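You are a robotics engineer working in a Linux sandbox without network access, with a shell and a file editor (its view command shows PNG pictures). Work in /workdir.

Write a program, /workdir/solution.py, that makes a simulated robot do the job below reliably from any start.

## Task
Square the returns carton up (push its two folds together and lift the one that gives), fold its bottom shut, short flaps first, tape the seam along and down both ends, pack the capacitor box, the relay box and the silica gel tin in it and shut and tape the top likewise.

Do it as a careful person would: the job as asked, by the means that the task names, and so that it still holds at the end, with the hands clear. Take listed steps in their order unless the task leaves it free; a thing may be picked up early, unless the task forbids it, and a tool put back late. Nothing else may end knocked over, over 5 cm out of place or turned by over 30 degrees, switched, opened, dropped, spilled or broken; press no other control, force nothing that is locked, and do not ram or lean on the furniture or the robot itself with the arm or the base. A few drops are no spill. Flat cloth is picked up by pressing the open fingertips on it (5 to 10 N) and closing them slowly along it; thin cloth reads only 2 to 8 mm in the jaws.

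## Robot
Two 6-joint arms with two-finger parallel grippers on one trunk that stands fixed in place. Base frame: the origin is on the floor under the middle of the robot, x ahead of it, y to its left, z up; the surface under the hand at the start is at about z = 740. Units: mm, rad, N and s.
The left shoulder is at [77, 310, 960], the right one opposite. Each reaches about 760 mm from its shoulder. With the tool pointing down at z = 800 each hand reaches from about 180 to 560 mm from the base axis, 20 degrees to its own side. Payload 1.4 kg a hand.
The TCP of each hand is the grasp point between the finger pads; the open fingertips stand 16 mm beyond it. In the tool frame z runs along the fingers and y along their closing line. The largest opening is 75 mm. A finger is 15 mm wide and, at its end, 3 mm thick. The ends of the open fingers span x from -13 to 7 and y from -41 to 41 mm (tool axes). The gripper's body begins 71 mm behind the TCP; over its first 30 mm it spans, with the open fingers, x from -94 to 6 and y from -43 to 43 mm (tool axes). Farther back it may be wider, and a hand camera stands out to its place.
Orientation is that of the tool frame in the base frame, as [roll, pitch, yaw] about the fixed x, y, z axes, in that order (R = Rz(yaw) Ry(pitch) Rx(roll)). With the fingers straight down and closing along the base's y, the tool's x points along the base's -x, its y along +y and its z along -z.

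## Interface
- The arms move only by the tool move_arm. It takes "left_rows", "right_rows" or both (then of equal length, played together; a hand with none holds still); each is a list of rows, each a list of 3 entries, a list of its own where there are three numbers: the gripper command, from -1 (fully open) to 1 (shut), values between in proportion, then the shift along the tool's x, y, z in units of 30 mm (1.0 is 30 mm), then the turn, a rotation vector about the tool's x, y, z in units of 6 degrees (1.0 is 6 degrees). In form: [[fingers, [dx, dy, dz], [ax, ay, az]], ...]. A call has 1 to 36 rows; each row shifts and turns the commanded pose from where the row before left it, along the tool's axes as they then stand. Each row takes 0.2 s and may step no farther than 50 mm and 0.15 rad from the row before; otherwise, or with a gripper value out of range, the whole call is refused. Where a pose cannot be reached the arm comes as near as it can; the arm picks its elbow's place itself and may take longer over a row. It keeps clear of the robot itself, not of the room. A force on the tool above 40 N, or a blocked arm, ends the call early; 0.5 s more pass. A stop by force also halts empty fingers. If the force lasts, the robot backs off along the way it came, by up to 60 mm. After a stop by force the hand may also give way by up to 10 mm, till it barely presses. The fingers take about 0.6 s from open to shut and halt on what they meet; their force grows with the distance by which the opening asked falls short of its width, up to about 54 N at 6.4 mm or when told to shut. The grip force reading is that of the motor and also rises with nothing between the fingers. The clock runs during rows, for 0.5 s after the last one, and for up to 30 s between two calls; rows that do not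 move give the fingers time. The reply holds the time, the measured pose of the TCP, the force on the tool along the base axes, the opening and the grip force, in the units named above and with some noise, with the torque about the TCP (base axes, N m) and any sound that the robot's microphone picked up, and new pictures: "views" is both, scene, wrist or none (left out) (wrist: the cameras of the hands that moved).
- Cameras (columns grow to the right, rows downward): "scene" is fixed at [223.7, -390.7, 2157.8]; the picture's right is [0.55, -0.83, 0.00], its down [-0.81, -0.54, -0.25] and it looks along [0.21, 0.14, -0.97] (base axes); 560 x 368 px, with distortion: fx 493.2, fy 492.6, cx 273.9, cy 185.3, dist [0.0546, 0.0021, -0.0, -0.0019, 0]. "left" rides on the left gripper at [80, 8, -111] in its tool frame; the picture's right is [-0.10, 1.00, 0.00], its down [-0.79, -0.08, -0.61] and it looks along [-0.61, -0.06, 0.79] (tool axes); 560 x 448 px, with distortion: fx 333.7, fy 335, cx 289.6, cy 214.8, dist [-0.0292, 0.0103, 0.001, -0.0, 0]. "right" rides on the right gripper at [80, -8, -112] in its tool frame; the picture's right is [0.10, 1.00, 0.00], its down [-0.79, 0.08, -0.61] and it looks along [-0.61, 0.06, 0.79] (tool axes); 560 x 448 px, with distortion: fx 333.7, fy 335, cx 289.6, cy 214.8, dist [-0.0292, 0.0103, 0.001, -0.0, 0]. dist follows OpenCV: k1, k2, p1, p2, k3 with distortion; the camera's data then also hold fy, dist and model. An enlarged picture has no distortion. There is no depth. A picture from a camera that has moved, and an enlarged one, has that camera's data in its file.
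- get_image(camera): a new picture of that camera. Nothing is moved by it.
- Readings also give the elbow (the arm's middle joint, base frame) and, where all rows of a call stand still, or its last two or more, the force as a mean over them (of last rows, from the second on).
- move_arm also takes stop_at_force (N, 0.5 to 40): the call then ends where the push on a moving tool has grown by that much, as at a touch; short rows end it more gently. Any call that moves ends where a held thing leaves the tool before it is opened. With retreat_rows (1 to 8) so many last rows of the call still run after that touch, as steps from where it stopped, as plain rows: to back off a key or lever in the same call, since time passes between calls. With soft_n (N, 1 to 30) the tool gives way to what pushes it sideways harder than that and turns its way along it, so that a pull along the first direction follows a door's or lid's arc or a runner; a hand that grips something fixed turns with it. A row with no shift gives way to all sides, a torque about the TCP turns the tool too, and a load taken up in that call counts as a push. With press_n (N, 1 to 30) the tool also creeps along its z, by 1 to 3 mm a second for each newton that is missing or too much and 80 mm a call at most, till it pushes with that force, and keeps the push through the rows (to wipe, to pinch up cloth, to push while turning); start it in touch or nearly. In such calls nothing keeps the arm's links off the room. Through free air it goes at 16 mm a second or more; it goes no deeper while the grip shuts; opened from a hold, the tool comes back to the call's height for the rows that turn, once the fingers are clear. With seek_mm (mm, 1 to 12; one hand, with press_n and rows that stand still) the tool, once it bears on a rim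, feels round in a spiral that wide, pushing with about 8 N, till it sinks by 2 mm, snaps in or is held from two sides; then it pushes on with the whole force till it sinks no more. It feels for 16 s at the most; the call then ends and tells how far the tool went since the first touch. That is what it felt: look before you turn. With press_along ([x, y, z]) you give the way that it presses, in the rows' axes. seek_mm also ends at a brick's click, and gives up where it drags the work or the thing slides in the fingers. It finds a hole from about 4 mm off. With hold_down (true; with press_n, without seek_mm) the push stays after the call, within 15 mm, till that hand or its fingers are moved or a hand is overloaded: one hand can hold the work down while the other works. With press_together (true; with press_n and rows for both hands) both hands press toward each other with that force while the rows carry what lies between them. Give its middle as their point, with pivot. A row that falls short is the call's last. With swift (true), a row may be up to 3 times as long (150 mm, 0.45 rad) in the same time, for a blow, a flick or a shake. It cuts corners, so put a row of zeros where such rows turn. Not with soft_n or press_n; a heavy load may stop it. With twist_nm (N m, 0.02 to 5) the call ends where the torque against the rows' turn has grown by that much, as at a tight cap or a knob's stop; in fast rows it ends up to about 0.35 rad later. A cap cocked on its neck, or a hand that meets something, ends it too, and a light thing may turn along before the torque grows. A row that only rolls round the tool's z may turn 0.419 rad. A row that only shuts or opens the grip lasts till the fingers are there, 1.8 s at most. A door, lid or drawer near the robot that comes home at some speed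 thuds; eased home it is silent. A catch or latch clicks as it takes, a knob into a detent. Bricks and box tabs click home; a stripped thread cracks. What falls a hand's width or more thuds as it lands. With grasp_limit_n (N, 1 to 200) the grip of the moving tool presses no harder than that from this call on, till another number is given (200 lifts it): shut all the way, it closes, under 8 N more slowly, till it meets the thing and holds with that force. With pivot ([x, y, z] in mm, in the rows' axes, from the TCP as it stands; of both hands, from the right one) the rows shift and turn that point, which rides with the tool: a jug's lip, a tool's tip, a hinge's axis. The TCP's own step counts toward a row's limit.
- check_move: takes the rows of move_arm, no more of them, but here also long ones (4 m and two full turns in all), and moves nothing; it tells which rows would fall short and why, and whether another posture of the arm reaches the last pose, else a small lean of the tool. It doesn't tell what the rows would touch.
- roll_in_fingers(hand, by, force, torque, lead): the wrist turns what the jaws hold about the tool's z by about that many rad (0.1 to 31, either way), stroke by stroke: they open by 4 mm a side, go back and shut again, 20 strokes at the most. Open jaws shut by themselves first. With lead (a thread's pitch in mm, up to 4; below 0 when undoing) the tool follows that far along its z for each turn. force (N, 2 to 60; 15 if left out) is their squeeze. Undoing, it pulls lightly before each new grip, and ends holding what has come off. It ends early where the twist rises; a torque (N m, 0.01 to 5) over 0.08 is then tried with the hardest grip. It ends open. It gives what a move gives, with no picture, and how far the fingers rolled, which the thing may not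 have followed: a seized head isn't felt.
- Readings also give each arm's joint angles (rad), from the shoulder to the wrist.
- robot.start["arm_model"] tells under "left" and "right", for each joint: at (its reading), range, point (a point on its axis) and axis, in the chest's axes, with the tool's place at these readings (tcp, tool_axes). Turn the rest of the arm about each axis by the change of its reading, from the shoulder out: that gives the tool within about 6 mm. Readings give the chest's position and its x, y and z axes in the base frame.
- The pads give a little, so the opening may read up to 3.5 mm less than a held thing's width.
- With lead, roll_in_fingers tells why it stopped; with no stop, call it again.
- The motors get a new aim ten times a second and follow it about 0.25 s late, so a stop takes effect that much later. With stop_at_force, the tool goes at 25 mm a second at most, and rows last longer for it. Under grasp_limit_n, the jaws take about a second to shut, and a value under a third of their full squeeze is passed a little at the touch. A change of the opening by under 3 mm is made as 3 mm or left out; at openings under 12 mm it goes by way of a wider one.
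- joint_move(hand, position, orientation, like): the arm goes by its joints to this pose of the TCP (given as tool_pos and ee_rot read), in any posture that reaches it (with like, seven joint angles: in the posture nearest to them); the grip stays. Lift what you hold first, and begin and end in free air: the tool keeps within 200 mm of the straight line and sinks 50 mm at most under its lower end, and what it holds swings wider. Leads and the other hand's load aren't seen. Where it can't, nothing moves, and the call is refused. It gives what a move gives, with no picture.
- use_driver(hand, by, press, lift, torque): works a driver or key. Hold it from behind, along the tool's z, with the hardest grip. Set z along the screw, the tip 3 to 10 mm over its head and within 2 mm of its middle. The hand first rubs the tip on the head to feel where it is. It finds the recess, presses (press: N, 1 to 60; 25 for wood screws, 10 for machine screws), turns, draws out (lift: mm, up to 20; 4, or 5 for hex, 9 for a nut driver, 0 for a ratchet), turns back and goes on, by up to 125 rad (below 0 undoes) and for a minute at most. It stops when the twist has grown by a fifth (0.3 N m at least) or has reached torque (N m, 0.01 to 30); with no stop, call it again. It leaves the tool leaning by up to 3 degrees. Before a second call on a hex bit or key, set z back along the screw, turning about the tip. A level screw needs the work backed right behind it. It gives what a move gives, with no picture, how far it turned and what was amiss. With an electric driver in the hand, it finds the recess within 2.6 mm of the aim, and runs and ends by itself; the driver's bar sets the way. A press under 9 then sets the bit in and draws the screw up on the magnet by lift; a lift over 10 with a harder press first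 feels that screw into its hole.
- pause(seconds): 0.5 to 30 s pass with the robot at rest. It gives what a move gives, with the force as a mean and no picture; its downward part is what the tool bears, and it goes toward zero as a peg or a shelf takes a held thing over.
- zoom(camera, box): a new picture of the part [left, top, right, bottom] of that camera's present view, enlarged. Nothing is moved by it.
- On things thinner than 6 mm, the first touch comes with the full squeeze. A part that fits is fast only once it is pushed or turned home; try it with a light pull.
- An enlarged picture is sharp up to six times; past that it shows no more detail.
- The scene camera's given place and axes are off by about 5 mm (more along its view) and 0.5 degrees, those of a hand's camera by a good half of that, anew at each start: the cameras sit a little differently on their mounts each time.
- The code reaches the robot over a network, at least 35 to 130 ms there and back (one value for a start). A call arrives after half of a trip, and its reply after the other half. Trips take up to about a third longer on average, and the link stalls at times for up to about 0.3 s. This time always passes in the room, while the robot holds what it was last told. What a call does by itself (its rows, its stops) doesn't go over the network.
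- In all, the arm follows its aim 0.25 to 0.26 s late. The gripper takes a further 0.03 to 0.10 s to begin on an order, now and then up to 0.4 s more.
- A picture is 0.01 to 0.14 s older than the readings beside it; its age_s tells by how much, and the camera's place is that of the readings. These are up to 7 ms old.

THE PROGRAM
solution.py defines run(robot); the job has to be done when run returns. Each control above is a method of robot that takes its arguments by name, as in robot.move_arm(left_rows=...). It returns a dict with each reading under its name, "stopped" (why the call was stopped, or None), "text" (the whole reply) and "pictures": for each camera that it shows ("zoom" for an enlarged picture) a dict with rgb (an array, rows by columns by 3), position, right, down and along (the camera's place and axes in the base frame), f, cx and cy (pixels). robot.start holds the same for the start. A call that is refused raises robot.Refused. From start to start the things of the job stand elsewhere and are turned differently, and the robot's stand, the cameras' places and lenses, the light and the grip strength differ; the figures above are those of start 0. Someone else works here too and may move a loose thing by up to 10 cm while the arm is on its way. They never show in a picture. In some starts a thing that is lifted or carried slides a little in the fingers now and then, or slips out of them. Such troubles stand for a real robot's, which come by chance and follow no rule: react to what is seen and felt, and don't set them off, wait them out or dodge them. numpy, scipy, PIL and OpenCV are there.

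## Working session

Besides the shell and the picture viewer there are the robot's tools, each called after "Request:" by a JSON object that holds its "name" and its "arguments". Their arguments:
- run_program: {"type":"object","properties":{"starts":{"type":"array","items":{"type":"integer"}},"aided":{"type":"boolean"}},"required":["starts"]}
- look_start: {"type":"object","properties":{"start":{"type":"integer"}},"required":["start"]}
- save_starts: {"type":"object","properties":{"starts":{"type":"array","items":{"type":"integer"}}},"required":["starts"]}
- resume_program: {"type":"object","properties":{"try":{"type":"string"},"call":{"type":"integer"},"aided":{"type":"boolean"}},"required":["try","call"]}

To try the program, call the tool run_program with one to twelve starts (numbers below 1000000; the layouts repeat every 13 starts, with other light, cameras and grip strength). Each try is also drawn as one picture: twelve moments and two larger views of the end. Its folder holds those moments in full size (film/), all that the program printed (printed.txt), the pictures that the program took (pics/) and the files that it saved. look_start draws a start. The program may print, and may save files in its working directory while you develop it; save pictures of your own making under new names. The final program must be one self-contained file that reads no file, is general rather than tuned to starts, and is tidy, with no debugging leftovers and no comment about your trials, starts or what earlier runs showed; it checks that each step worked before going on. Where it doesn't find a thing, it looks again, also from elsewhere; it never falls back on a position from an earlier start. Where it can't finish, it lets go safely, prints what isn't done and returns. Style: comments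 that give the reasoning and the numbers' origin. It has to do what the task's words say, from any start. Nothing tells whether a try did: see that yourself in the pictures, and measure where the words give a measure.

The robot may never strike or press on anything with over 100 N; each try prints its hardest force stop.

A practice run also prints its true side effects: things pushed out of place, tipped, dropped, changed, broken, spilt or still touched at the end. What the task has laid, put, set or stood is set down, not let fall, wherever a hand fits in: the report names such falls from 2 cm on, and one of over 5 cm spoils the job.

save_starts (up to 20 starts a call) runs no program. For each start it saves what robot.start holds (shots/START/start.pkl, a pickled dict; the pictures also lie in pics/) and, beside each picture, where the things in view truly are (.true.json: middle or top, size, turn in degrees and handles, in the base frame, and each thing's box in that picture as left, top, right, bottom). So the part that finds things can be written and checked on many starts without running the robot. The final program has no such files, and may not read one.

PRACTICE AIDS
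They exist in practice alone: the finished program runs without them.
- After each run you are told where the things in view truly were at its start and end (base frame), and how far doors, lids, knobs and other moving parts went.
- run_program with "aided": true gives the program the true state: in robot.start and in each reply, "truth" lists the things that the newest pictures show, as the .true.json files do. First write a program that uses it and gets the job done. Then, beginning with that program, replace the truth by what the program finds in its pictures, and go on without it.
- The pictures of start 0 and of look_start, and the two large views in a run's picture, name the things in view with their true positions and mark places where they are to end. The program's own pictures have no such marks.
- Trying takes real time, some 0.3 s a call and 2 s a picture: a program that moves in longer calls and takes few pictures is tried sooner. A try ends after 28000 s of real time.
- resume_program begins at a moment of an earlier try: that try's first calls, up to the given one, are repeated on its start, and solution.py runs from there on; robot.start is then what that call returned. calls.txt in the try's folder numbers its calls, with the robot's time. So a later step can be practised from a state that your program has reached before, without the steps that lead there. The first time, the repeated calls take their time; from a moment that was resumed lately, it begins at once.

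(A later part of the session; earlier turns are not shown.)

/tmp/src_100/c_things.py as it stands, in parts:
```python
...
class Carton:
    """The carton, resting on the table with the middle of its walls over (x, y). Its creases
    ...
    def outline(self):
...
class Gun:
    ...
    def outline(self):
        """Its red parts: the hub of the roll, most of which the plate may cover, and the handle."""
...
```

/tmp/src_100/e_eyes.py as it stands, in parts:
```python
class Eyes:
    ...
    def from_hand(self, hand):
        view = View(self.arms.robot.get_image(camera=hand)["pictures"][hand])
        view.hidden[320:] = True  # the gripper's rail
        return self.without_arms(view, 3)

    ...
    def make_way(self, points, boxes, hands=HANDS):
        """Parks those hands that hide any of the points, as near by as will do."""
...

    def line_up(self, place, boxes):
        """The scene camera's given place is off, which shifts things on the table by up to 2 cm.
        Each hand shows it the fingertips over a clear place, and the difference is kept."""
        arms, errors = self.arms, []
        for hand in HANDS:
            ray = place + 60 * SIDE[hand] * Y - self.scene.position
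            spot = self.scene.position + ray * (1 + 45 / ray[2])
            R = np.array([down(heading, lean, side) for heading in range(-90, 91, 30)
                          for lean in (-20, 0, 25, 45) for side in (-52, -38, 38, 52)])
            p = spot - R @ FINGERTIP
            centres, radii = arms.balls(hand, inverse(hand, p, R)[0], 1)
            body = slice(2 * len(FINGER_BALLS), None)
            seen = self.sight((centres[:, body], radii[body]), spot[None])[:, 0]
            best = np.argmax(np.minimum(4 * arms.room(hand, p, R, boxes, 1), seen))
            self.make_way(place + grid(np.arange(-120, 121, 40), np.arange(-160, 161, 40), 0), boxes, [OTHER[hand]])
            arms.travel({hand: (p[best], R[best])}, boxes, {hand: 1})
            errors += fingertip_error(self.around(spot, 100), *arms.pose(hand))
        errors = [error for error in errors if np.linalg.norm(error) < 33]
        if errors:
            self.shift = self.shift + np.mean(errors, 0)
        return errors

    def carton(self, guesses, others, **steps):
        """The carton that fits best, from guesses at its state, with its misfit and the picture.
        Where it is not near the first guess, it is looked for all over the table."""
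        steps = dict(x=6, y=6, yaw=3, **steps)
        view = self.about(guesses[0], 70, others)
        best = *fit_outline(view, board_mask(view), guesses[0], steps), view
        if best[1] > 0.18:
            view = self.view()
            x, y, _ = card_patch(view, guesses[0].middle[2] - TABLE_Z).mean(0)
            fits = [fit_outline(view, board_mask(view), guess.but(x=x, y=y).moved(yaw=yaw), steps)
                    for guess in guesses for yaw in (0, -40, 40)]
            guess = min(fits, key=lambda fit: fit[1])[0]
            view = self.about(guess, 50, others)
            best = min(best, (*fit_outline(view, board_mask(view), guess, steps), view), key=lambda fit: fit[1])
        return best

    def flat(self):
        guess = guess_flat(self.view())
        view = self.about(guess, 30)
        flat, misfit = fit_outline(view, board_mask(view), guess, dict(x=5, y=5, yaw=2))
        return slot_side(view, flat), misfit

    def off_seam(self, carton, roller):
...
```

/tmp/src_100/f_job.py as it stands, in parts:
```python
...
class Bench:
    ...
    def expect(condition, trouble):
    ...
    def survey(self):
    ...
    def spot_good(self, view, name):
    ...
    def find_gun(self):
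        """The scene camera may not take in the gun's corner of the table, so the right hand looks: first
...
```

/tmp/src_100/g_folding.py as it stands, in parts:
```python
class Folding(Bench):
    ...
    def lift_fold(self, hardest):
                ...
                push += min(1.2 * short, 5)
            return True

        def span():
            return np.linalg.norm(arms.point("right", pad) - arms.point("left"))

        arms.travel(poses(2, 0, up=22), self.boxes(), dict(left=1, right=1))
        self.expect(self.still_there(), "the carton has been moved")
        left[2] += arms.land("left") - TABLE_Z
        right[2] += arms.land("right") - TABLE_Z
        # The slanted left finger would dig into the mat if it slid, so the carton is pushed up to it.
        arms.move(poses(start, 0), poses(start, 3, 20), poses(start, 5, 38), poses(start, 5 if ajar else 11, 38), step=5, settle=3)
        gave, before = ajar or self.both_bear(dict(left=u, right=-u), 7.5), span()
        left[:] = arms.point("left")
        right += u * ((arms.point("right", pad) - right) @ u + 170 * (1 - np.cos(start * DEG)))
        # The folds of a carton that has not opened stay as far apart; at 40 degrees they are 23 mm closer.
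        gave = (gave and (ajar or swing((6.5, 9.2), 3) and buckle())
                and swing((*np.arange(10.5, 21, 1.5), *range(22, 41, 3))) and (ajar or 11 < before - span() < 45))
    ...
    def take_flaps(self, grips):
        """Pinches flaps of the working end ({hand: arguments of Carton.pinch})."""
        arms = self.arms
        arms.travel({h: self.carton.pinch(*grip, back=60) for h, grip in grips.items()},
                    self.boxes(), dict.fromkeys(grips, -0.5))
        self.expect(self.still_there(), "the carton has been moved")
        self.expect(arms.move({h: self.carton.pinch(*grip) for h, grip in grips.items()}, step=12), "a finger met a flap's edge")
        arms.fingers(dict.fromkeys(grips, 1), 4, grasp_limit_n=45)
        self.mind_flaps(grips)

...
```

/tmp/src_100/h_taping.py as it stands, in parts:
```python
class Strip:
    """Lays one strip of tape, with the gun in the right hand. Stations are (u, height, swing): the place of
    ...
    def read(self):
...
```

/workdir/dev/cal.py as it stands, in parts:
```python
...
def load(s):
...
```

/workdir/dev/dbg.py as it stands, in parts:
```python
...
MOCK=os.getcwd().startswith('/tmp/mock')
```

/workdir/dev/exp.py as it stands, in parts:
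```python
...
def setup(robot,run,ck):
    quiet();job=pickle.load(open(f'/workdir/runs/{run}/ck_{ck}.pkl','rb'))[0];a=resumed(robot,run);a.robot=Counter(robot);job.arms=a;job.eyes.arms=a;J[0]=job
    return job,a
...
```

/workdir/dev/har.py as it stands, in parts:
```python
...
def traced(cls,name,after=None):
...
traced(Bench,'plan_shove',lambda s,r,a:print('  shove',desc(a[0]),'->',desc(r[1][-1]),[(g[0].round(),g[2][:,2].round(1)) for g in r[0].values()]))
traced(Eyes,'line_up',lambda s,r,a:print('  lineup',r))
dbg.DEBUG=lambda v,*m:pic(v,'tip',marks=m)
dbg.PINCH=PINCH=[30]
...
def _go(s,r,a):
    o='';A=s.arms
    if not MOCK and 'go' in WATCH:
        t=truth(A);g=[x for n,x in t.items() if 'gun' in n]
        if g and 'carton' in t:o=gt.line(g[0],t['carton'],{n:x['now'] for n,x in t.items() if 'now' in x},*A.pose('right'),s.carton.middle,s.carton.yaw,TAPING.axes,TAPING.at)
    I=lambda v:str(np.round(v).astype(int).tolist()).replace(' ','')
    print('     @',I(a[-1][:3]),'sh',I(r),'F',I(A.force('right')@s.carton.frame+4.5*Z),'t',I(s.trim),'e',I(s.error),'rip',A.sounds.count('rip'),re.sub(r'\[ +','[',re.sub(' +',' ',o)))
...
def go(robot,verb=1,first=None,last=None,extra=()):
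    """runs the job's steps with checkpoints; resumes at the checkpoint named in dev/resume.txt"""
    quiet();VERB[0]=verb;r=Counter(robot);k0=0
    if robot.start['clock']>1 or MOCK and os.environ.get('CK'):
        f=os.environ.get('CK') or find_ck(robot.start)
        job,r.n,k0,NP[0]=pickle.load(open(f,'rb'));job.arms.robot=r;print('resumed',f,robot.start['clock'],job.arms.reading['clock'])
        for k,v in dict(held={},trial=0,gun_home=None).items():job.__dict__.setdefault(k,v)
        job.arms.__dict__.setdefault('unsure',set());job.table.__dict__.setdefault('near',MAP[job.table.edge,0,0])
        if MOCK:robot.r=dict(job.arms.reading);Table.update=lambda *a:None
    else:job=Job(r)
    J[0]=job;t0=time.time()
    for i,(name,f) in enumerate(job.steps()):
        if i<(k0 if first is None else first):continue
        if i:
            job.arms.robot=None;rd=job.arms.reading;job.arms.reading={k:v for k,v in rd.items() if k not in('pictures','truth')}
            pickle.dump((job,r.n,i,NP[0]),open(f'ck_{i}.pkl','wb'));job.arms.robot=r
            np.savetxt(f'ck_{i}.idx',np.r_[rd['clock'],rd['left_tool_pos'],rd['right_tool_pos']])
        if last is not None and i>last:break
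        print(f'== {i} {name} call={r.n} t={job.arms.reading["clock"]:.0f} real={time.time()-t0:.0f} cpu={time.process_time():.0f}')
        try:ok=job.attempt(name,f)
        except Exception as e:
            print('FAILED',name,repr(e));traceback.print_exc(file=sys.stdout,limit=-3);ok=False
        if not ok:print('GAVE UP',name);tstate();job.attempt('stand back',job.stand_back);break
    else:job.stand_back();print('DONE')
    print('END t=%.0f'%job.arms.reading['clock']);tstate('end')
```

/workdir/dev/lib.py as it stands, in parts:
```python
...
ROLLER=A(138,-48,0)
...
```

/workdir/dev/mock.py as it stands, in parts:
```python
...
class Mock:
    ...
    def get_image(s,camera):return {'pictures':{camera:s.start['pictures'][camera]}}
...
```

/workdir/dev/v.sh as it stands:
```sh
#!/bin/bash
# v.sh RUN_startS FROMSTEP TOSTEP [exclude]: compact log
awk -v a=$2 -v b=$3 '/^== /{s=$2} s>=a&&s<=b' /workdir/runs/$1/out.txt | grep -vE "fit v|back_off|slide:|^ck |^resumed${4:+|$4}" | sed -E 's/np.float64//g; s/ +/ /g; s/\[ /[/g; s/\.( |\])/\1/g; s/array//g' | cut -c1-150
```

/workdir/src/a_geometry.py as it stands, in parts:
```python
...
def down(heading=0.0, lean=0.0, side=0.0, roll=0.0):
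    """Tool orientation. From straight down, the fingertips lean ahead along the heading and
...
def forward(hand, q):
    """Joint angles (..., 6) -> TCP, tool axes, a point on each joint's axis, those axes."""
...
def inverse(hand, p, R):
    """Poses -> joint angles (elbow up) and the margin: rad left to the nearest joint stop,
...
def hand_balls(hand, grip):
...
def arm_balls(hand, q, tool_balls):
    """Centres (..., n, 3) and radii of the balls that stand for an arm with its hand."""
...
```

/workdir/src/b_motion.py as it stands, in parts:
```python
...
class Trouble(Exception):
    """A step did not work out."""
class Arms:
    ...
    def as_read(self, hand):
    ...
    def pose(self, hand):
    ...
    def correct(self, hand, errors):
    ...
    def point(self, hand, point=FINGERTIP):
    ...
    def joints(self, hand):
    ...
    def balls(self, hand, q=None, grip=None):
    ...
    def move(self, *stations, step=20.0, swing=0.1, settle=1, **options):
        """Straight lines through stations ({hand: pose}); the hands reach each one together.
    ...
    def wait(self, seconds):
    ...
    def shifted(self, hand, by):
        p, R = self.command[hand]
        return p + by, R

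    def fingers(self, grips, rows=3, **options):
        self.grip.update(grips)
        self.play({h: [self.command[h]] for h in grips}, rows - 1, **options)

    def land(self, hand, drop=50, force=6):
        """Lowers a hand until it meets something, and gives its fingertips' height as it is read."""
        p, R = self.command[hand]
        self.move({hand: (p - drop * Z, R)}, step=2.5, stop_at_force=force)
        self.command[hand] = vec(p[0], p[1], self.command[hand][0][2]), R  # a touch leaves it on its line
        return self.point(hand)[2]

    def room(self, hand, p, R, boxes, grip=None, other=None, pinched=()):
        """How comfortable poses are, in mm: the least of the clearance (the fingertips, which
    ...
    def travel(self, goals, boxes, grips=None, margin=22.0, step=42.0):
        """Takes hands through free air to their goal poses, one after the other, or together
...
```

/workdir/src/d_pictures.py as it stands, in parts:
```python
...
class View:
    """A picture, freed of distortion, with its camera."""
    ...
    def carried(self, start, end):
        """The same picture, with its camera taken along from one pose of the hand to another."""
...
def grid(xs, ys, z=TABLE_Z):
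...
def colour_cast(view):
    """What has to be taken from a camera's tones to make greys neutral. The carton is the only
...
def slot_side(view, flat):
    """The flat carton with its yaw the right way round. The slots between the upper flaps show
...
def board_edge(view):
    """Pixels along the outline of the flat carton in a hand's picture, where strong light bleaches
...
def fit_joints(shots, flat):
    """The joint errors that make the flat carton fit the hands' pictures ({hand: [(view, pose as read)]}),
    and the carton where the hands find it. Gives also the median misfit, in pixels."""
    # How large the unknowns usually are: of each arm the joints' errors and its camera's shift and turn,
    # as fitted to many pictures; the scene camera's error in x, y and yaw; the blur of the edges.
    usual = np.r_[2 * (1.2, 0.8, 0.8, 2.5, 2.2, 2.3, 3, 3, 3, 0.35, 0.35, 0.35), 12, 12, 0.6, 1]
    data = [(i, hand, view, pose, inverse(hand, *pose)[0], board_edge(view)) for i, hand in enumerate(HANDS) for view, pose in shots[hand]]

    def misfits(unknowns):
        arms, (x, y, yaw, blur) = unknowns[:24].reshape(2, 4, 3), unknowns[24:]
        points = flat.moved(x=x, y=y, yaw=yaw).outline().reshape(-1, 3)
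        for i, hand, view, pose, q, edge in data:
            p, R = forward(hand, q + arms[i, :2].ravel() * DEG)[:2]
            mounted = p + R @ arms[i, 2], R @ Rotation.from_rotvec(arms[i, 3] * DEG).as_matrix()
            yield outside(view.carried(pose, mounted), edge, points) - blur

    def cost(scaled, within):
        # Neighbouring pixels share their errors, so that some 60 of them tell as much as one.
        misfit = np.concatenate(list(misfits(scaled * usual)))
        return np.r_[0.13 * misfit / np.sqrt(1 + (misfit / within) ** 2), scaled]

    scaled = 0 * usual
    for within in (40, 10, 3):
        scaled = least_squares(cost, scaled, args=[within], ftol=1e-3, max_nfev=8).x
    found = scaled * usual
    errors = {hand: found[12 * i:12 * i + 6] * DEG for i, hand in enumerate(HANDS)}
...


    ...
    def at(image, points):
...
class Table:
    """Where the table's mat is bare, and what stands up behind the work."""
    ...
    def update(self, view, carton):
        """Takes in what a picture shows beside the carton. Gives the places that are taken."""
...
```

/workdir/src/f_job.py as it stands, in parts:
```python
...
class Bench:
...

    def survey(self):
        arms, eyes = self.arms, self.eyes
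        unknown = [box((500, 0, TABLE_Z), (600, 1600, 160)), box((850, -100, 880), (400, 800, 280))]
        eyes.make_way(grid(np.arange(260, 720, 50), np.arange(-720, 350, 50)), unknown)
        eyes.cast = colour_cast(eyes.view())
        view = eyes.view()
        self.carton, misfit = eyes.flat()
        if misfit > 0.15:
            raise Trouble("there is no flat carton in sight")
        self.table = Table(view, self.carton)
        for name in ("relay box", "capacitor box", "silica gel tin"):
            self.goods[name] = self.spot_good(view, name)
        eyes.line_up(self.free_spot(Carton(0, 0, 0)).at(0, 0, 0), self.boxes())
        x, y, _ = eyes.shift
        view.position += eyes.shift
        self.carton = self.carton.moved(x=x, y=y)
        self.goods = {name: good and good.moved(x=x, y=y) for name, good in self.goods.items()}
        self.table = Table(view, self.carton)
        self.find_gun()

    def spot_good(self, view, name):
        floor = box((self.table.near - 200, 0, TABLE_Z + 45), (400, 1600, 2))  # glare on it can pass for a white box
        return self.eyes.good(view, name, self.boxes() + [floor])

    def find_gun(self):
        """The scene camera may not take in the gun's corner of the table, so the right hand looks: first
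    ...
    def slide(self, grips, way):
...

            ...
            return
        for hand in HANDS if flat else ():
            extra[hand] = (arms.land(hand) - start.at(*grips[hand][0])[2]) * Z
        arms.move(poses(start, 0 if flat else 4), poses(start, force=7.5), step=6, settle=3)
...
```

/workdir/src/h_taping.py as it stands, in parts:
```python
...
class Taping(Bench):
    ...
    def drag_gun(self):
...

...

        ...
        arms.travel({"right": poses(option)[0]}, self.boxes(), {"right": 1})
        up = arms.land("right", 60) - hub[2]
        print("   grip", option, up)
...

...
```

```bash
cd /workdir; python3 - <<'EOF'
import sys; sys.path.insert(0,'dev'); from sub import *
cut('e_eyes.py','    def line_up','    def carton(','''    def shots(self, hand, flat, boxes):
        """Six pictures of the flat carton by one hand, in postures as unlike as can be, each with the pose as read."""
        arms, shots = self.arms, []
        self.make_way(flat.outline() + 150 * Z, boxes, [OTHER[hand]])
        heading, lean, side, distance = vec(*itertools.product(range(-120, 121, 20), range(-15, 76, 15), range(-40, 41, 20), (190, 280))).T
        R = down(heading, lean, side)
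        p = flat.at(-60 * SIDE[hand], 0, 0) - distance[:, None] * (R @ vec(-0.35, 0, 1))
        usable = (arms.room(hand, p, R, boxes, -1, arms.balls(OTHER[hand])) > 14) & ((R @ vec(-0.7, 0, 0.7))[:, 2] < -0.45)
        if usable.sum() < 6:
            raise Trouble("the %s hand cannot get a look at the carton" % hand)
        q = inverse(hand, p[usable], R[usable])[0]
        postures = [q[np.abs(q - q.mean(0)).sum(1).argmax()]]
        while len(postures) < 6:
            postures.append(q[np.linalg.norm(q[:, None] - postures, axis=-1).min(1).argmax()])
        while postures:
            posture = postures.pop(np.abs(postures - arms.joints(hand)).max(1).argmin())
            arms.travel({hand: forward(hand, posture)[:2]}, boxes, {hand: -1})
            arms.wait(0.5)
            shots.append((self.from_hand(hand).carried(arms.pose(hand), arms.as_read(hand)), arms.as_read(hand)))
        return shots

''')
sub('e_eyes.py','''        view = View(self.arms.robot.get_image(camera=hand)["pictures"][hand])
''','''        arms = self.arms
        view = View(arms.robot.get_image(camera=hand)["pictures"][hand]).carried(arms.as_read(hand), arms.pose(hand))
''')
sub('e_eyes.py','''        return slot_side(view, flat), misfit
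''','''        if misfit > 0.15:
            raise Trouble("there is no flat carton in sight")
        return slot_side(view, flat)
''')
sub('d_pictures.py','''data = [(i, hand, view, pose, inverse(hand, *pose)[0], board_edge(view))''','''data = [(i, hand, view, pose, inverse(hand, *pose)[0], board_edge(view))''')
cut('f_job.py','    def survey','    def spot_good','''    def survey(self):
        """The joints' errors put a fingertip off by up to 3 cm, and the scene camera's a thing by up to 2 cm.
        The flat carton, seen by all three cameras, tells both. Then the other things are looked for."""
        arms, eyes = self.arms, self.eyes
        unknown = [box((500, 0, TABLE_Z), (700, 1600, 160)), box((850, -100, 880), (400, 800, 280))]
        in_use = grid(np.arange(260, 720, 50), np.arange(-720, 350, 50))
        eyes.make_way(in_use, unknown)
        eyes.cast = eyes.cast + colour_cast(eyes.view())
        flat = eyes.flat()
        shots = {hand: eyes.shots(hand, flat, unknown) for hand in HANDS}
        eyes.make_way(in_use, unknown)
        self.expect(eyes.flat().off(flat) < 8, "the carton has been moved")
        errors, self.carton, misfit = (JOINT_ERRORS, flat, 0) if MOCK else fit_joints(shots, flat)
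        print("      joints", errors["left"] / DEG, errors["right"] / DEG, self.carton.middle - flat.middle, misfit)
        self.expect(misfit < 2.5, "the hands' pictures of the carton do not agree")
        eyes.shift = eyes.shift + self.carton.middle - flat.middle
        for hand in HANDS:
            arms.correct(hand, errors[hand])
        view = eyes.view()
        self.table = Table(view, self.carton)
        for name in ("relay box", "capacitor box", "silica gel tin"):
            self.goods[name] = self.spot_good(view, name)
        self.find_gun()

''')
sub('b_motion.py','''        p, R = self.command[hand]
        self.move({hand: (p - drop * Z, R)}, step=2.5, stop_at_force=force)
        self.command[hand] = vec(p[0], p[1], self.command[hand][0][2]), R  # a touch leaves it on its line
        return self.point(hand)[2]
''','''        p, R = self.command[hand]
        for _ in range(3):
            self.move({hand: (p - drop * Z, R)}, step=2.5, stop_at_force=force)
            self.command[hand] = vec(p[0], p[1], self.command[hand][0][2]), R  # a touch leaves it on its line
            if self.point(hand)[2] < level + 9:  # higher up, the joints' friction may have passed for a touch
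                break
        return self.point(hand)[2]
''')
sub('b_motion.py','''    def land(self, hand, drop=50, force=6):
        """Lowers a hand until it meets something, and gives its fingertips' height as it is read."""''','''    def land(self, hand, level, drop=50, force=6):
        """Lowers a hand until it meets something at about this level, and gives its fingertips' height."""''')
sub('g_folding.py','arms.land("left") - TABLE_Z','arms.land("left", TABLE_Z) - TABLE_Z')
sub('g_folding.py','arms.land("right") - TABLE_Z','arms.land("right", TABLE_Z) - TABLE_Z')
sub('f_job.py','''            extra[hand] = (arms.land(hand) - start.at(*grips[hand][0])[2]) * Z''','''            level = start.at(*grips[hand][0])[2]
            extra[hand] = (arms.land(hand, level) - level) * Z''')
sub('h_taping.py','arms.land("right", 60)','arms.land("right", hub[2], 60)')
s=open('dev/har.py').read()
s=s.replace("traced(Eyes,'line_up',lambda s,r,a:print('  lineup',r))\n","")
s=s.replace("job,r.n,k0,NP[0]=pickle.load(open(f,'rb'));","job,r.n,k0,NP[0]=pickle.load(open(f,'rb'));JOINT_ERRORS.update(job.__dict__.get('JE',{}));")
s=s.replace("            job.arms.robot=None;rd=","            job.JE=dict(JOINT_ERRORS);job.arms.robot=None;rd=")
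s=s.replace("*A.pose('right'),s.carton.middle","*A.pose('right'),s.carton.middle")
open('dev/har.py','w').write(s)
s=open('dev/exp.py').read()
s=s.replace("'rb'))[0];a=resumed","'rb'))[0];JOINT_ERRORS.update(job.__dict__.get('JE',{}));a=resumed")
open('dev/exp.py','w').write(s)
EOF
grep -n "land(" src/*.py; cat src/i_packing.py; dev/v.sh 090_start112 11 11 | head -50
```

```text
src/b_motion.py:96:    def land(self, hand, level, drop=50, force=6):
src/f_job.py:207:            extra[hand] = (arms.land(hand, level) - level) * Z
src/g_folding.py:96:        left[2] += arms.land("left", TABLE_Z) - TABLE_Z
src/g_folding.py:97:        right[2] += arms.land("right", TABLE_Z) - TABLE_Z
src/h_taping.py:184:        up = arms.land("right", hub[2], 60) - hub[2]
src/i_packing.py:54:        height = arms.land(hand, 75) - tilt - (good.top[2] - good.size[2])
src/i_packing.py:71:        arms.land(hand, 55)


class Packing(Bench):
    """Packs the goods. The right hand reaches into the carton; the left one passes it what lies too far."""
    # Places (u, v) on the carton's floor that the hand can reach between the upright flaps.
    SLOTS = {"capacitor box": (-42, -29), "relay box": (-42, 40), "silica gel tin": (58, -12)}
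    LEANS = (0, 10, 20, 30, 40)

    def hold_rooms(self, hand, goods, holds, boxes):
        """The room for each hold (columns) on each of some goods (rows), on it and above it."""
        p, R = stack(good.pose(hold) for good in goods for hold in holds)
        rooms = [self.arms.room(hand, p + by, R, boxes, -1) for by in (0 * Z, 50 * Z, R @ vec(20, 0, -75))]
        return np.min(rooms, 0).reshape(len(goods), len(holds))

    def best_hold(self, hand, good, lean, boxes):
        """The best hold with this lean, and its worth: the room, less a share for being askew.
        Jaws that are up to 24 degrees off a box's sides still pull it straight as they shut."""
        headings = range(0, 360, 15) if good.round else [way + off for way in (0, 180) for off in (0, -12, 12, -24, 24)]
        holds = list(itertools.product(headings, [lean], (0, -10, 10, -20, 20)))
        askew = [0.35 * abs(side) + 0.3 * abs(wrap(heading, 180)) * (not good.round) for heading, _, side in holds]
        worth = np.minimum(self.hold_rooms(hand, [good], holds, boxes)[0], 15) - askew
        return worth.max(), holds[worth.argmax()]

    def slot(self, name):
        """The places that a good passes on its way down into the carton, where it ends in its slot."""
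        carton, (u, v), height = self.carton, self.SLOTS[name], Good.SIZES[name][2]
        return [Good(name, carton.at(u, share * v, 8 + height + up), carton.yaw + 90)
                for up, share in ((215, 0), (170, 0), (125, 0), (80, 0), (60, 1), (0, 1))]

    def find_good(self, name):
        """Looks for a good with the scene camera, and where that fails, with the left hand's."""
        self.goods[name] = None
        self.eyes.make_way(grid(np.arange(260, 740, 40), np.arange(-80, 400, 40)), self.boxes())
        self.goods[name] = self.spot_good(self.eyes.view(), name)
        for x, y in ((480, 120), (630, 120), (630, 280), (480, 280), (330, 200), (340, 40), (560, -10)):
            if self.goods[name]:
                return
            spot = vec(x, y, TABLE_Z + 6 + Good.SIZES[name][2])
            good, score = match_rim(self.eyes.peer("left", spot, Z, self.boxes(), 210), Good(name, spot, 0), 110, 2.0, 88)
            self.goods[name] = good if score > 0.55 else None
        self.expect(self.goods[name], "the %s is not to be found" % name)

    def take_good(self, hand, name, hold):
        arms, guess = self.arms, self.goods[name]
        p, R = guess.pose(hold)
        arms.travel({hand: (p + R @ vec(20, 0, -75), R)}, self.boxes(), {hand: -1})
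        seen, score = match_rim(self.eyes.from_hand(hand), guess, 45, 1.8, 12, True)
        x, y, _ = seen.top - guess.top
        good = self.goods[name] = guess.moved(x, y, 0 if guess.round else wrap(seen.yaw - guess.yaw, 180))
        self.expect(score > 0.22 and np.hypot(x, y) < 35 and abs(good.yaw - guess.yaw) < 15, "the %s is not where it was" % name)
        arms.move({hand: good.pose(hold, 38)}, step=12)
        # The lower fingertip feels for what the good stands on; both then shut some 12 mm above that.
        tilt = 41 * abs(np.sin(hold[2] * DEG))
        height = arms.land(hand, 75) - tilt - (good.top[2] - good.size[2])
        self.expect(MOCK or height < 24, "a finger came down on the %s" % name)
        arms.move({hand: arms.shifted(hand, (5 + max(12 - tilt, 0)) * Z)}, step=5)
        arms.fingers({hand: 1}, 7, grasp_limit_n=12)  # no harder than is good for a light box
        self.held[hand], arms.load[hand] = (good, hold), good.balls(hold)
        arms.move({hand: arms.shifted(hand, 55 * Z)}, step=8)
        self.mind_good(hand)

    def mind_good(self, hand):
        good = self.held[hand][0]
        self.expect(MOCK or abs(self.arms.width(hand) + 1 - good.size[1]) < 5, "the %s is not in the hand" % good.name)

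    def put_good(self, hand, good, hold, away):
        """Lowers a good until it stands, and lets go. `away` is where the hand goes from there."""
        arms = self.arms
        self.mind_good(hand)
        arms.move({hand: good.pose(hold, 25)}, step=10)
        arms.land(hand, 55)
        self.expect(MOCK or arms.pose(hand)[0][2] - good.pose(hold)[0][2] < 22, "the %s came down on something" % good.name)
        self.mind_good(hand)
        arms.fingers({hand: 1 - (good.size[1] + 10) / 37.5})
        del self.held[hand]
        arms.load[hand] = NOTHING
        arms.move({hand: arms.shifted(hand, 30 * Z)}, *[{hand: pose} for pose in away], step=15)

    def pass_on(self, name, lean, boxes):
        """The left hand sets a good where the right one can take it with this lean."""
        good = self.goods[name]
        places = [Good(name, vec(x, y, TABLE_Z + 4 + good.size[2]), yaw) for x in range(300, 481, 30) for y in range(-40, 141, 30)
                  for yaw in ([0] if good.round else range(0, 180, 30)) if x > self.table.near + 35]
        gaps = np.array([box_gaps((place.top + place.rim()[0] - 20 * Z, 0), boxes).min() for place in places])
        places = [place for place, gap in zip(places, gaps) if gap > 30]
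        self.expect(places, "there is no place to pass the %s on" % name)
        headings = range(0, 360, 45 if good.round else 180)
        taking = self.hold_rooms("right", places, [(heading, lean, 0) for heading in headings], boxes).max(1)
        # On the bare mat a good stands straighter than on the edge of the board.
        bare = np.array([self.table.gap(place.top + place.rim()[0]).min() > 0 for place in places])
        plans = []
        for own in (*self.LEANS, -15):
            worth, hold = self.best_hold("left", good, own, boxes)
            # A good that comes down tilted by 12 degrees turns flat in the jaws.
            holds = [(heading, own - tilt, 0) for tilt in (0, 12) for heading in headings]
            putting = self.hold_rooms("left", places, holds, boxes).clip(max=18) - [0.4 * (own - lean) for _, lean, _ in holds]
            scores = np.minimum(np.minimum(putting.max(1), taking), 18) + 4 * bare
            best = scores.argmax()
            plans.append((min(worth + 6, scores[best]) + 0.2 * worth - 0.03 * abs(own), hold, places[best], holds[putting[best].argmax()]))
        worth, hold, place, put = max(plans, key=lambda plan: plan[0])
        print("   grip", round(worth), hold, place.top, place.yaw, put)
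        self.take_good("left", name, hold)
        self.arms.travel({"left": place.pose(put, 55)}, self.boxes(), step=25)
        self.put_good("left", place, put, [place.pose(put, 70)])
        self.goods[name] = place

    def pack(self, name):
        arms = self.arms
        self.look()
        self.bring(FOLD_SPOTS)
        if self.trial or not self.goods[name]:
            self.find_good(name)
        way = self.slot(name)
        holds = list(itertools.product((0, 180), range(10, 36, 5), (0, -6, 6, -12, 12)))
        rooms = arms.room("right", *stack(good.pose(hold) for good in way for hold in holds), self.carton.well(), -0.6).reshape(len(way), -1)
        # Brushing a flap from the inside does no harm, but coming down on its edge does.
        worth = np.minimum(rooms[:4].min(0), 20) + np.minimum(rooms[4:].min(0), 6) - np.abs(holds) @ vec(0, 0.05, 0.3)
        hold = holds[worth.argmax()]
        print("   grip", hold, rooms[:, worth.argmax()])
        good, self.goods[name] = self.goods[name], None
        boxes, self.goods[name] = self.boxes(), good
        if self.best_hold("right", good, hold[1], boxes)[0] < 8:
            self.pass_on(name, hold[1], boxes)
        taking = self.best_hold("right", self.goods[name], hold[1], boxes)[1]
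        self.eyes.make_way(np.vstack([self.goods[name].top + 120 * CIRCLE, self.carton.rim()]), self.boxes(), ["left"])
        self.take_good("right", name, taking)
        arms.travel({"right": way[0].pose(hold)}, self.boxes(), step=25)
        self.mind_good("right")
        self.expect(self.still_there(), "the carton has been moved")
        self.expect(arms.move(*[{"right": good.pose(hold)} for good in way[1:4]], step=10, stop_at_force=12) or MOCK, "the hand met a flap's edge")
        arms.move({"right": way[4].pose(hold)}, step=6)
        self.put_good("right", way[5], hold, [good.pose(hold) for good in way[4::-1]])
        del self.goods[name]
== 11 pack the silica gel tin call=365 t=802 real=1404 cpu=81
 look t=807 C(444,-192,y7,p90,s86)
 T KBF=90 cap[413 -167 768]y97t3 [528 -182 792] y6 t90 mid=[442 -193] FBF=90 LBF=90 rel[486 -156 765]y96t4 RBF=90 RW=88 sil[402 76 771]y65t0
 grip (180, 30, 12) [22.9 33.6 26.1 18.4 0.5 0.4]
 rim v049_rim sil([369 71 792],y2) 0.33
Trying to pack the silica gel tin: the silica gel tin is not where it was.
 look t=818 C(444,-193,y6,p90,s86)
 T KBF=90 cap[413 -167 768]y97t3 [528 -182 792] y6 t90 mid=[442 -193] FBF=90 LBF=90 LW=88 rel[486 -156 765]y96t4 RBF=90 sil[402 76 771]y65t0
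 look t=824 C(444,-192,y7,p90,s86)
 T KBF=90 cap[413 -167 768]y97t3 [528 -182 792] y6 t90 mid=[442 -193] FBF=90 LBF=90 rel[486 -156 765]y96t4 RBF=90 RW=88 sil[402 76 771]y65t0
 rim v053_rim sil([405 74 793],y2) 0.94
 grip (180, 30, 12) [22.6 32.9 26.1 18.4 0.5 0.4]
 rim v054_rim sil([371 71 790],y5) 0.34
 take_good:51 t=832 | r [381 72 812] e=[-1 0 2] F=[-2 -2 0]
 T KBF=90 cap[413 -167 768]y97t3 [528 -182 792] y6 t90 mid=[442 -193] FBF=90 LBF=90 LW=88 rel[486 -156 765]y96t4 RBF=90 sil[402 76 771]y65t0
 land:94 STOP t=838 | r [382 72 759] e=[0 0 0] F=[0 0 0]
 land right 759
 take_good:56 t=839 | r [382 71 774] e=[1 -1 -1] F=[0 0 -1]
 T KBF=90 cap[413 -167 768]y97t3 [528 -182 792] y6 t90 mid=[442 -193] FBF=90 LBF=90 LW=88 rel[486 -156 765]y96t4 RBF=90 sil[402 76 771]y65t0
 take_good:57 t=846 | r [381 71 775] e=[0 -1 -1] F=[0 1 0]
 T KBF=90 cap[413 -167 768]y97t3 [528 -182 792] y6 t90 mid=[442 -193] FBF=90 LBF=90 LW=88 rel[486 -156 765]y96t4 RBF=90 sil[413 72 771]y68t0
 take_good:59 t=848 | r [381 72 828] e=[-1 0 -2] F=[0 0 -1]
 T KBF=90 cap[413 -167 768]y97t3 [528 -182 792] y6 t90 mid=[442 -193] FBF=90 LBF=90 LW=88 rel[486 -156 765]y96t4 RBF=90 sil[413 72 771]y68t0
Trying to pack the silica gel tin: the silica gel tin is not in the hand.
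 look t=852 C(444,-192,y7,p90,s86)
 T KBF=90 cap[413 -167 768]y97t3 [528 -182 792] y6 t90 mid=[442 -193] FBF=90 LBF=90 LW=88 rel[486 -156 765]y96t4 RBF=90 sil[413 72 771]y68t0
 look t=859 C(444,-192,y7,p90,s86)
 T KBF=90 cap[413 -167 768]y97t3 [528 -182 792] y6 t90 mid=[442 -193] FBF=90 rel[486 -156 765]y96t4 RBF=90 RW=88 sil[413 72 771]y68t0
 rim v058_rim sil([416 69 793],y-0) 0.94
 grip (180, 30, 12) [22.6 32.9 26.1 18.4 0.5 0.4]
 rim v059_rim sil([384 67 790],y1) 0.31
 take_good:51 t=869 | r [395 65 810] e=[0 -2 0] F=[-1 -1 0]
 T KBF=90 cap[413 -167 768]y97t3 [528 -182 792] y6 t90 mid=[442 -193] FBF=90 LBF=90 LW=88 rel[486 -156 765]y96t4 RBF=90 sil[413 72 771]y68t0
 land:94 STOP t=874 | r [395 67 758] e=[0 0 0] F=[-1 -1 1]
 land right 758
 take_good:56 t=876 | r [395 66 774] e=[0 -1 -2] F=[1 0 0]
 T KBF=90 cap[413 -167 768]y97t3 [528 -182 792] y6 t90 mid=[442 -193] FBF=90 LBF=90 LW=88 rel[486 -156 765]y96t4 RBF=90 sil[413 72 771]y68t0
 take_good:57 t=882 | r [393 67 774] e=[-2 0 -1] F=[0 1 -1]
 T KBF=90 cap[413 -167 768]y97t3 [528 -182 792] y6 t90 mid=[442 -193] FBF=90 LBF=90 LW=88 rel[486 -156 765]y96t4 RBF=90 sil[425 66 771]y68t0
 take_good:59 t=884 | r [395 68 828] e=[0 1 -2] F=[0 1 0]
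 T KBF=90 cap[413 -167 768]y97t3 [528 -182 792] y6 t90 mid=[442 -193] FBF=90 LBF=90 LW=88 rel[486 -156 765]y96t4 RBF=90 sil[425 66 771]y68t0
Trying to pack the silica gel tin: the silica gel tin is not in the hand.
 look t=894 C(444,-192,y7,p90,s86)
 T KBF=90 cap[413 -167 768]y97t3 [528 -182 792] y6 t90 mid=[442 -193] FBF=90 rel[486 -156 765]y96t4 RBF=90 RW=88 sil[425 66 771]y68t0
 look t=898 C(444,-192,y7,p90,s86)
 T KBF=90 cap[413 -167 768]y97t3 [528 -182 792] y6 t90 mid=[442 -193] FBF=90 rel[486 -156 765]y96t4 RBF=90 RW=88 sil[425 66 771]y68t0
 rim v063_rim sil([429 64 793],y1) 0.94
 grip (180, 30, 12) [22.6 32.9 26.1 18.4 0.5 0.4]
 rim v064_rim sil([395 62 789],y-1) 0.30
 take_good:51 t=908 | r [405 61 811] e=[-1 -2 0] F=[-1 -2 0]
```

```bash
cd /workdir; dev/v.sh 090_start109 6 6 | head -48
```

```text
== 6 fold the bottom's near flap call=127 t=334 real=644 cpu=33
 take_flaps:124 t=342 | l [350 -116 988] e=[-1 -1 -1] F=[-2 1 0] w=55.9
 take_flaps:125 t=344 | l [351 -116 989] e=[-1 -1 -1] F=[0 1 0] w=2.6
 bend:337 t=348 | l [397 -112 976] e=[-1 -2 7] F=[-2 1 4] w=2.6
 T KBF=52 [387 -206 878] y10 t90 mid=[473 -192] FBF=44 LBF=87 LW=90 RBF=88
 bend:337 t=350 | l [421 -111 973] e=[11 -3 22] F=[-2 5 14] w=2.9
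 T KBF=52 KTF=9 [413 -215 894] y12 t93 mid=[498 -197] FBF=52 LBF=88 LW=90 RBF=88
 grip right 0 [-45 15 27 25] 37.0 0.0 0.98
 fold_long_flap:360 t=358 | r [427 -219 946] e=[2 5 6] F=[-2 -1 8]
 T KBF=52 KTF=16 [418 -215 887] y13 t91 mid=[503 -195] FBF=52 LBF=88 LW=90 RBF=88
 leave_flaps:140 t=360 | l [407 -110 962] e=[1 -2 5] F=[1 -2 3] w=30.0
 leave_flaps:140 t=362 | l [414 -46 963] e=[0 -1 -2] F=[1 0 -1] w=30.0
 fold_long_flap:362 t=364 | r [430 -221 926] e=[7 4 9] F=[-2 -2 9]
 T KBF=52 KTF=5 [431 -180 876] y3 t90 mid=[518 -177] FBF=28 FTF=-5 LBF=87 LW=89 RBF=88
 fold_long_flap:365 t=380 | r [405 -223 995] e=[0 1 0] F=[1 0 0]
 T KBF=52 [431 -179 876] y3 t90 mid=[518 -176] FBF=28 LBF=87 LW=89 RBF=88
 look t=382 C(521,-179,y4,p90,s88)
 T KBF=52 [431 -179 876] y3 t90 mid=[518 -176] FBF=28 LBF=87 LW=89 RBF=88
 folded 0 2.4 36
Trying to fold the bottom's near flap: a long flap stands open.
 let_go:41 t=384 | l [414 -46 963] e=[0 -1 -1] F=[-1 0 0] w=44.9
 look t=394 C(521,-178,y4,p90,s88)
 T KBF=52 [431 -179 876] y3 t90 mid=[518 -176] FBF=28 LBF=87 LW=89 RBF=88
 look t=399 C(521,-178,y4,p90,s88)
 T KBF=52 [431 -179 876] y3 t90 mid=[518 -176] FBF=28 LBF=87 LW=89 RBF=88
 folded 0 2.3 34
 shove C(450,-190,y5,p90,s88) -> C(450,-190,y5,p90,s88) [(([-124., 0., 151]), ([0.7, 0.4, -0.6])), (([124., 0., 151]), ([-0.7, 0.4, -0.6]))]
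 look t=423 C(452,-191,y6,p90,s88)
 T KBF=52 [362 -196 876] y6 t90 mid=[449 -189] FBF=28 LBF=87 LW=89 RBF=88
 take_flaps:124 t=430 | l [390 -107 978] e=[-1 0 0] F=[-2 1 -1] w=56.2
 take_flaps:125 t=432 | l [389 -109 981] e=[-2 -1 2] F=[0 0 1] w=2.6
 bend:337 t=435 | l [399 -108 974] e=[-2 -2 4] F=[-3 0 2] w=2.6
 T KBF=52 [386 -197 876] y7 t90 mid=[472 -187] FBF=43 LBF=87 LW=90 RBF=88
 bend:337 t=437 | l [427 -109 970] e=[13 -4 20] F=[-2 6 14] w=3.1
 T KBF=53 KTF=13 [416 -204 888] y10 t93 mid=[502 -189] FBF=51 LBF=88 LW=90 RBF=88
 grip right 0 [-45 15 27 25] 37.0 0.0 0.98
 fold_long_flap:360 t=444 | r [428 -217 943] e=[1 4 4] F=[-1 -1 4]
 T KBF=53 KTF=16 [418 -203 885] y10 t92 mid=[504 -188] FBF=51 LBF=88 LW=90 RBF=88
 leave_flaps:140 t=445 | l [412 -107 962] e=[1 -2 5] F=[0 0 3] w=30.0
 leave_flaps:140 t=447 | l [421 -43 962] e=[1 -2 -3] F=[1 -1 -1] w=30.0
 fold_long_flap:362 t=450 | r [430 -217 925] e=[5 4 8] F=[-2 -2 11]
 T KBF=52 KTF=5 [432 -138 876] y2 t90 mid=[519 -136] FBF=30 LBF=87 LW=90 RBF=88
 fold_long_flap:365 t=465 | r [405 -218 995] e=[0 1 -1] F=[1 0 0]
 T KBF=52 KTF=4 [431 -137 877] y2 t90 mid=[518 -135] FBF=30 LBF=87 LW=90 RBF=88
 look t=468 C(521,-137,y2,p90,s91)
 T KBF=52 KTF=4 [431 -137 877] y2 t90 mid=[518 -135] FBF=30 LBF=87 LW=90 RBF=88
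 folded 0 2.5 38
Trying to fold the bottom's near flap: a long flap stands open.
```

```bash
cd /workdir; grep -h "   rim" runs/090_start1*/out.txt | awk '{print $2,$3,$NF}' | sed -E 's/v[0-9]+_rim //; s/\(\[[0-9]*//' | tr '\n' ';' | cut -c1-1500; python3 dev/mont.py runs '090_start112/v04[59]_rim.jpg,090_start112/v05[49]_rim.jpg' 2 1
```

```text
rel 0.91;cap 0.89;sil 0.66;rel 0.97;cap 0.97;sil 0.90;rel 0.97;cap 0.62;sil 0.69;rel 0.97;cap 0.97;sil 0.92;cap 0.65;cap 0.66;rel 0.81;rel 0.59;sil 0.64;rel 0.96;cap 0.90;sil 0.76;rel 0.97;cap 0.97;sil 0.88;rel 0.97;cap 0.97;sil 0.80;rel 0.97;cap 0.97;sil 0.93;rel 0.97;cap 0.95;sil 0.97;cap 0.47;cap 0.60;rel 0.94;rel 0.55;sil 0.33;sil 0.94;sil 0.34;sil 0.94;sil 0.31;sil 0.94;sil 0.30;sil 0.94;sil 0.28;rel 0.98;cap 0.71;sil 0.95;rel 0.96;cap 0.87;sil 0.97;rel 0.96;cap 0.62;sil 0.71;
4 pics
```

View /tmp/a.png

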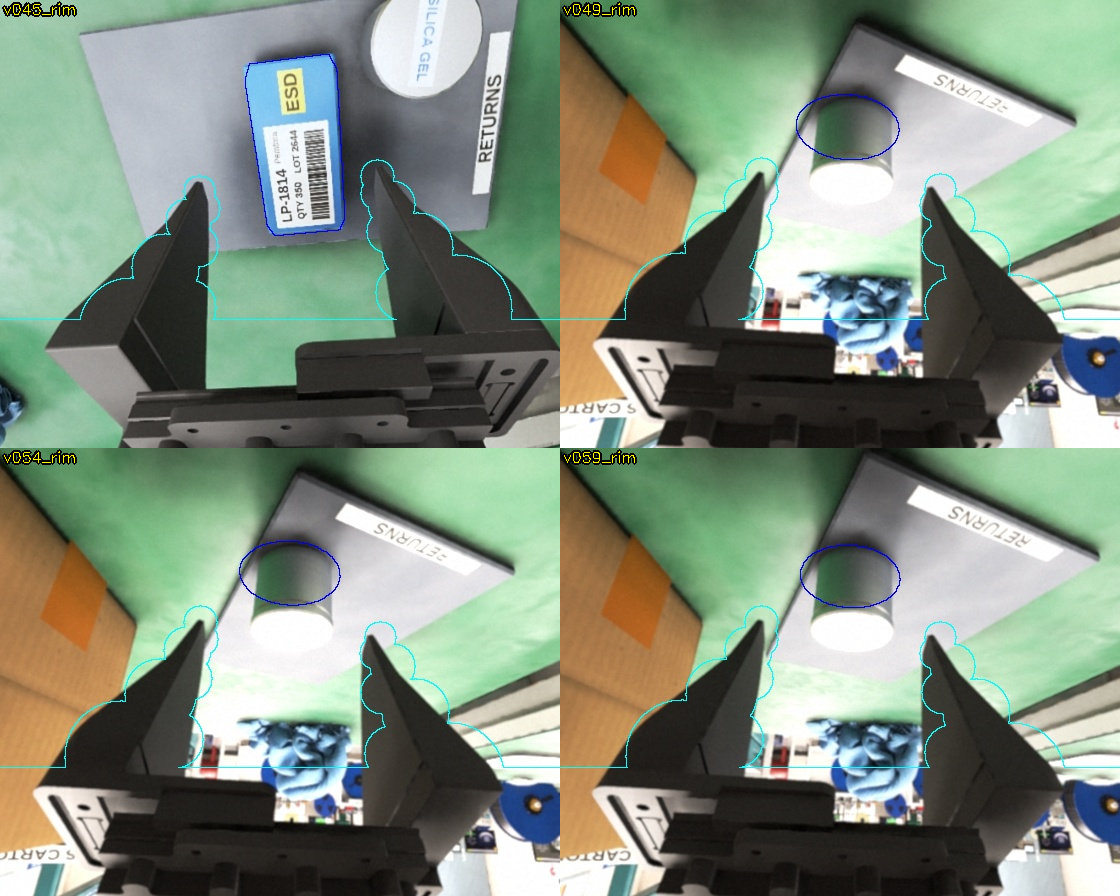

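```bash
cd /workdir; grep -n -B2 -A3 "WARN\|leant" runs/099_start106/out.txt | cut -c1-170 | head -40; grep -h "leant\|leaned" runs/090_start*/out.txt | sed -E 's/[0-9.]+ N/N/' | sort | uniq -c | cut -c1-150
```

```text
26-  lift_gun:141 t=424 | r [ 476 -639  774] e=[-7  0 -9] F=[ 0 -1 -5] w=21.9
27-  carry_gun:214 t=427 | r [ 408 -584  779] e=[-3 -5 -6] F=[-1  0 -4] w=21.9
28:WARN hits right -3 ball 40 row 6 of 7
29-  put_gun:149 t=429 | r [ 411 -579  757] e=[-1 -1  2] F=[-1  0  2] w=21.9
30:WARN hits right -3 ball 40 row 0 of 1
31-  put_gun:150 t=430 | r [ 412 -578  756] e=[0 0 1] F=[0 2 1] w=59.7
32-  put_gun:153 t=432 | r [ 411 -578  826] e=[-1  0 -2] F=[ 0  0 -1] w=59.7
33-   fit v027_fit C(451,-177,y39,p90,s87) 0.045
--
100-     @ [-136,-58,52] sh [0,1,0] F [-5,0,1] t [6,-5,-3] e [0,-5,2] rip 17 roller[-139 8 -59] true-read[-6 26 -2] sw51 tilt-3 skew7 C[-3 9] y-1 r0
101-     @ [-136,-67,52] sh [0,0,0] F [-6,-1,1] t [6,-4,-3] e [0,-5,2] rip 17 roller[-139 7 -67] true-read[-5 25 -2] sw51 tilt-3 skew6 C[-3 9] y-1 r1
102:   | the left forearm leant on something, up to 4 N heard: snap
103-     @ [-205,55,22] sh [-7,6,3] F [0,-2,-2] t [6,-5,-5] e [-1,-5,2] rip 17 roller[-201 -7 50] true-read[-5 17 -4] sw23 tilt-3 skew4 C[-3 9] y-1 r1
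104-  tape:282 t=545 | l [451 -93 999] e=[-1  0  2] F=[-2  2 -1]
105-   T  KBF=90 [ 389 -224  876] y39 t90 mid=[ 458. -172.] FBF=90 LBF=90 LW=88 gun[-212.   -2.  197.] y-41 t93 RBF=90
      1    | the left forearm leant on something, up to N
      2    | the left forearm leant on something, up to N heard: snap
```

```bash
cd /workdir; cat > /tmp/g.py <<'EOF'
import sys;sys.path.insert(0,'/workdir/dev')
from dbg import *
f=open('/workdir/runs/099_start106/log.pkl','rb');L=[]
try:
    while 1:L.append(pickle.load(f))
except EOFError:pass
c=Carton(457,-176,39,flaps=SHUT);P=lambda r,h:(vec(*r[h+'_tool_pos']),Rotation.from_euler('xyz',r[h+'_ee_rot']).as_matrix())
st=type('S',(),dict(carton=c,error=vec(-1,-5,2),trim=vec(6,-5,-5),ROLLER=Strip.ROLLER,WEIGHTS=()))
r=[x[2] for x in L if x[2]['clock']<541][-1];ql=inverse('left',*P(r,'left'))[0];A=arm_balls('left',ql,hand_balls('left',1));print(r['clock'],ql/DEG,[((p-c.at(0,0,189))@c.frame).round() for p in forward('left',ql)[2]])
for s in [(-112,12,52),(-150,-6,52),(-136,-67,52),(-170,-57,45),(-190,-25,39),(-215,10,32),(-205,55,22)]:
    q=inverse('right',*Strip.pose(st,*s))[0];B=arm_balls('right',q,np.vstack([hand_balls('right',.4),TAPING.balls()]))
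    d=np.linalg.norm(A[0][:,None]-B[0],axis=-1)-A[1][:,None]-B[1];i,j=np.unravel_index(d.argmin(),d.shape);print(s,round(d.min()),i,j,len(A[1]),len(B[1]),((A[0][i]-c.at(0,0,189))@c.frame).round(),((B[0][j]-c.at(0,0,189))@c.frame).round())
EOF
python3 /tmp/g.py
```

```text
536.7 [-32.7  41.1  66.9  36.  -36.6  -4.6] [array([-620.,   -9.,   31.]), array([-601.,   -3.,   31.]), array([-436.,   52.,  230.]), array([-197.,  131.,  211.]), array([-156.,  144.,  151.]), array([-156.,  144.,  151.])]
(-112, 12, 52) 36 26 40 48 60 [-128.   68.   91.] [-130.  -10.  103.]
(-150, -6, 52) 40 41 36 48 60 [-388.   67.  226.] [-344.  -10.  187.]
(-136, -67, 52) 45 26 42 48 60 [-128.   68.   91.] [-159.  -10.   66.]
(-170, -57, 45) 48 35 46 48 60 [-223.   89.   45.] [-219.  -10.   36.]
(-190, -25, 39) 37 40 36 48 60 [-340.   83.  222.] [-334.  -10.  207.]
(-215, 10, 32) 40 40 37 48 60 [-340.   83.  222.] [-310.  -10.  227.]
(-205, 55, 22) 54 35 39 48 60 [-223.   89.   45.] [-200.  -10.   52.]
```

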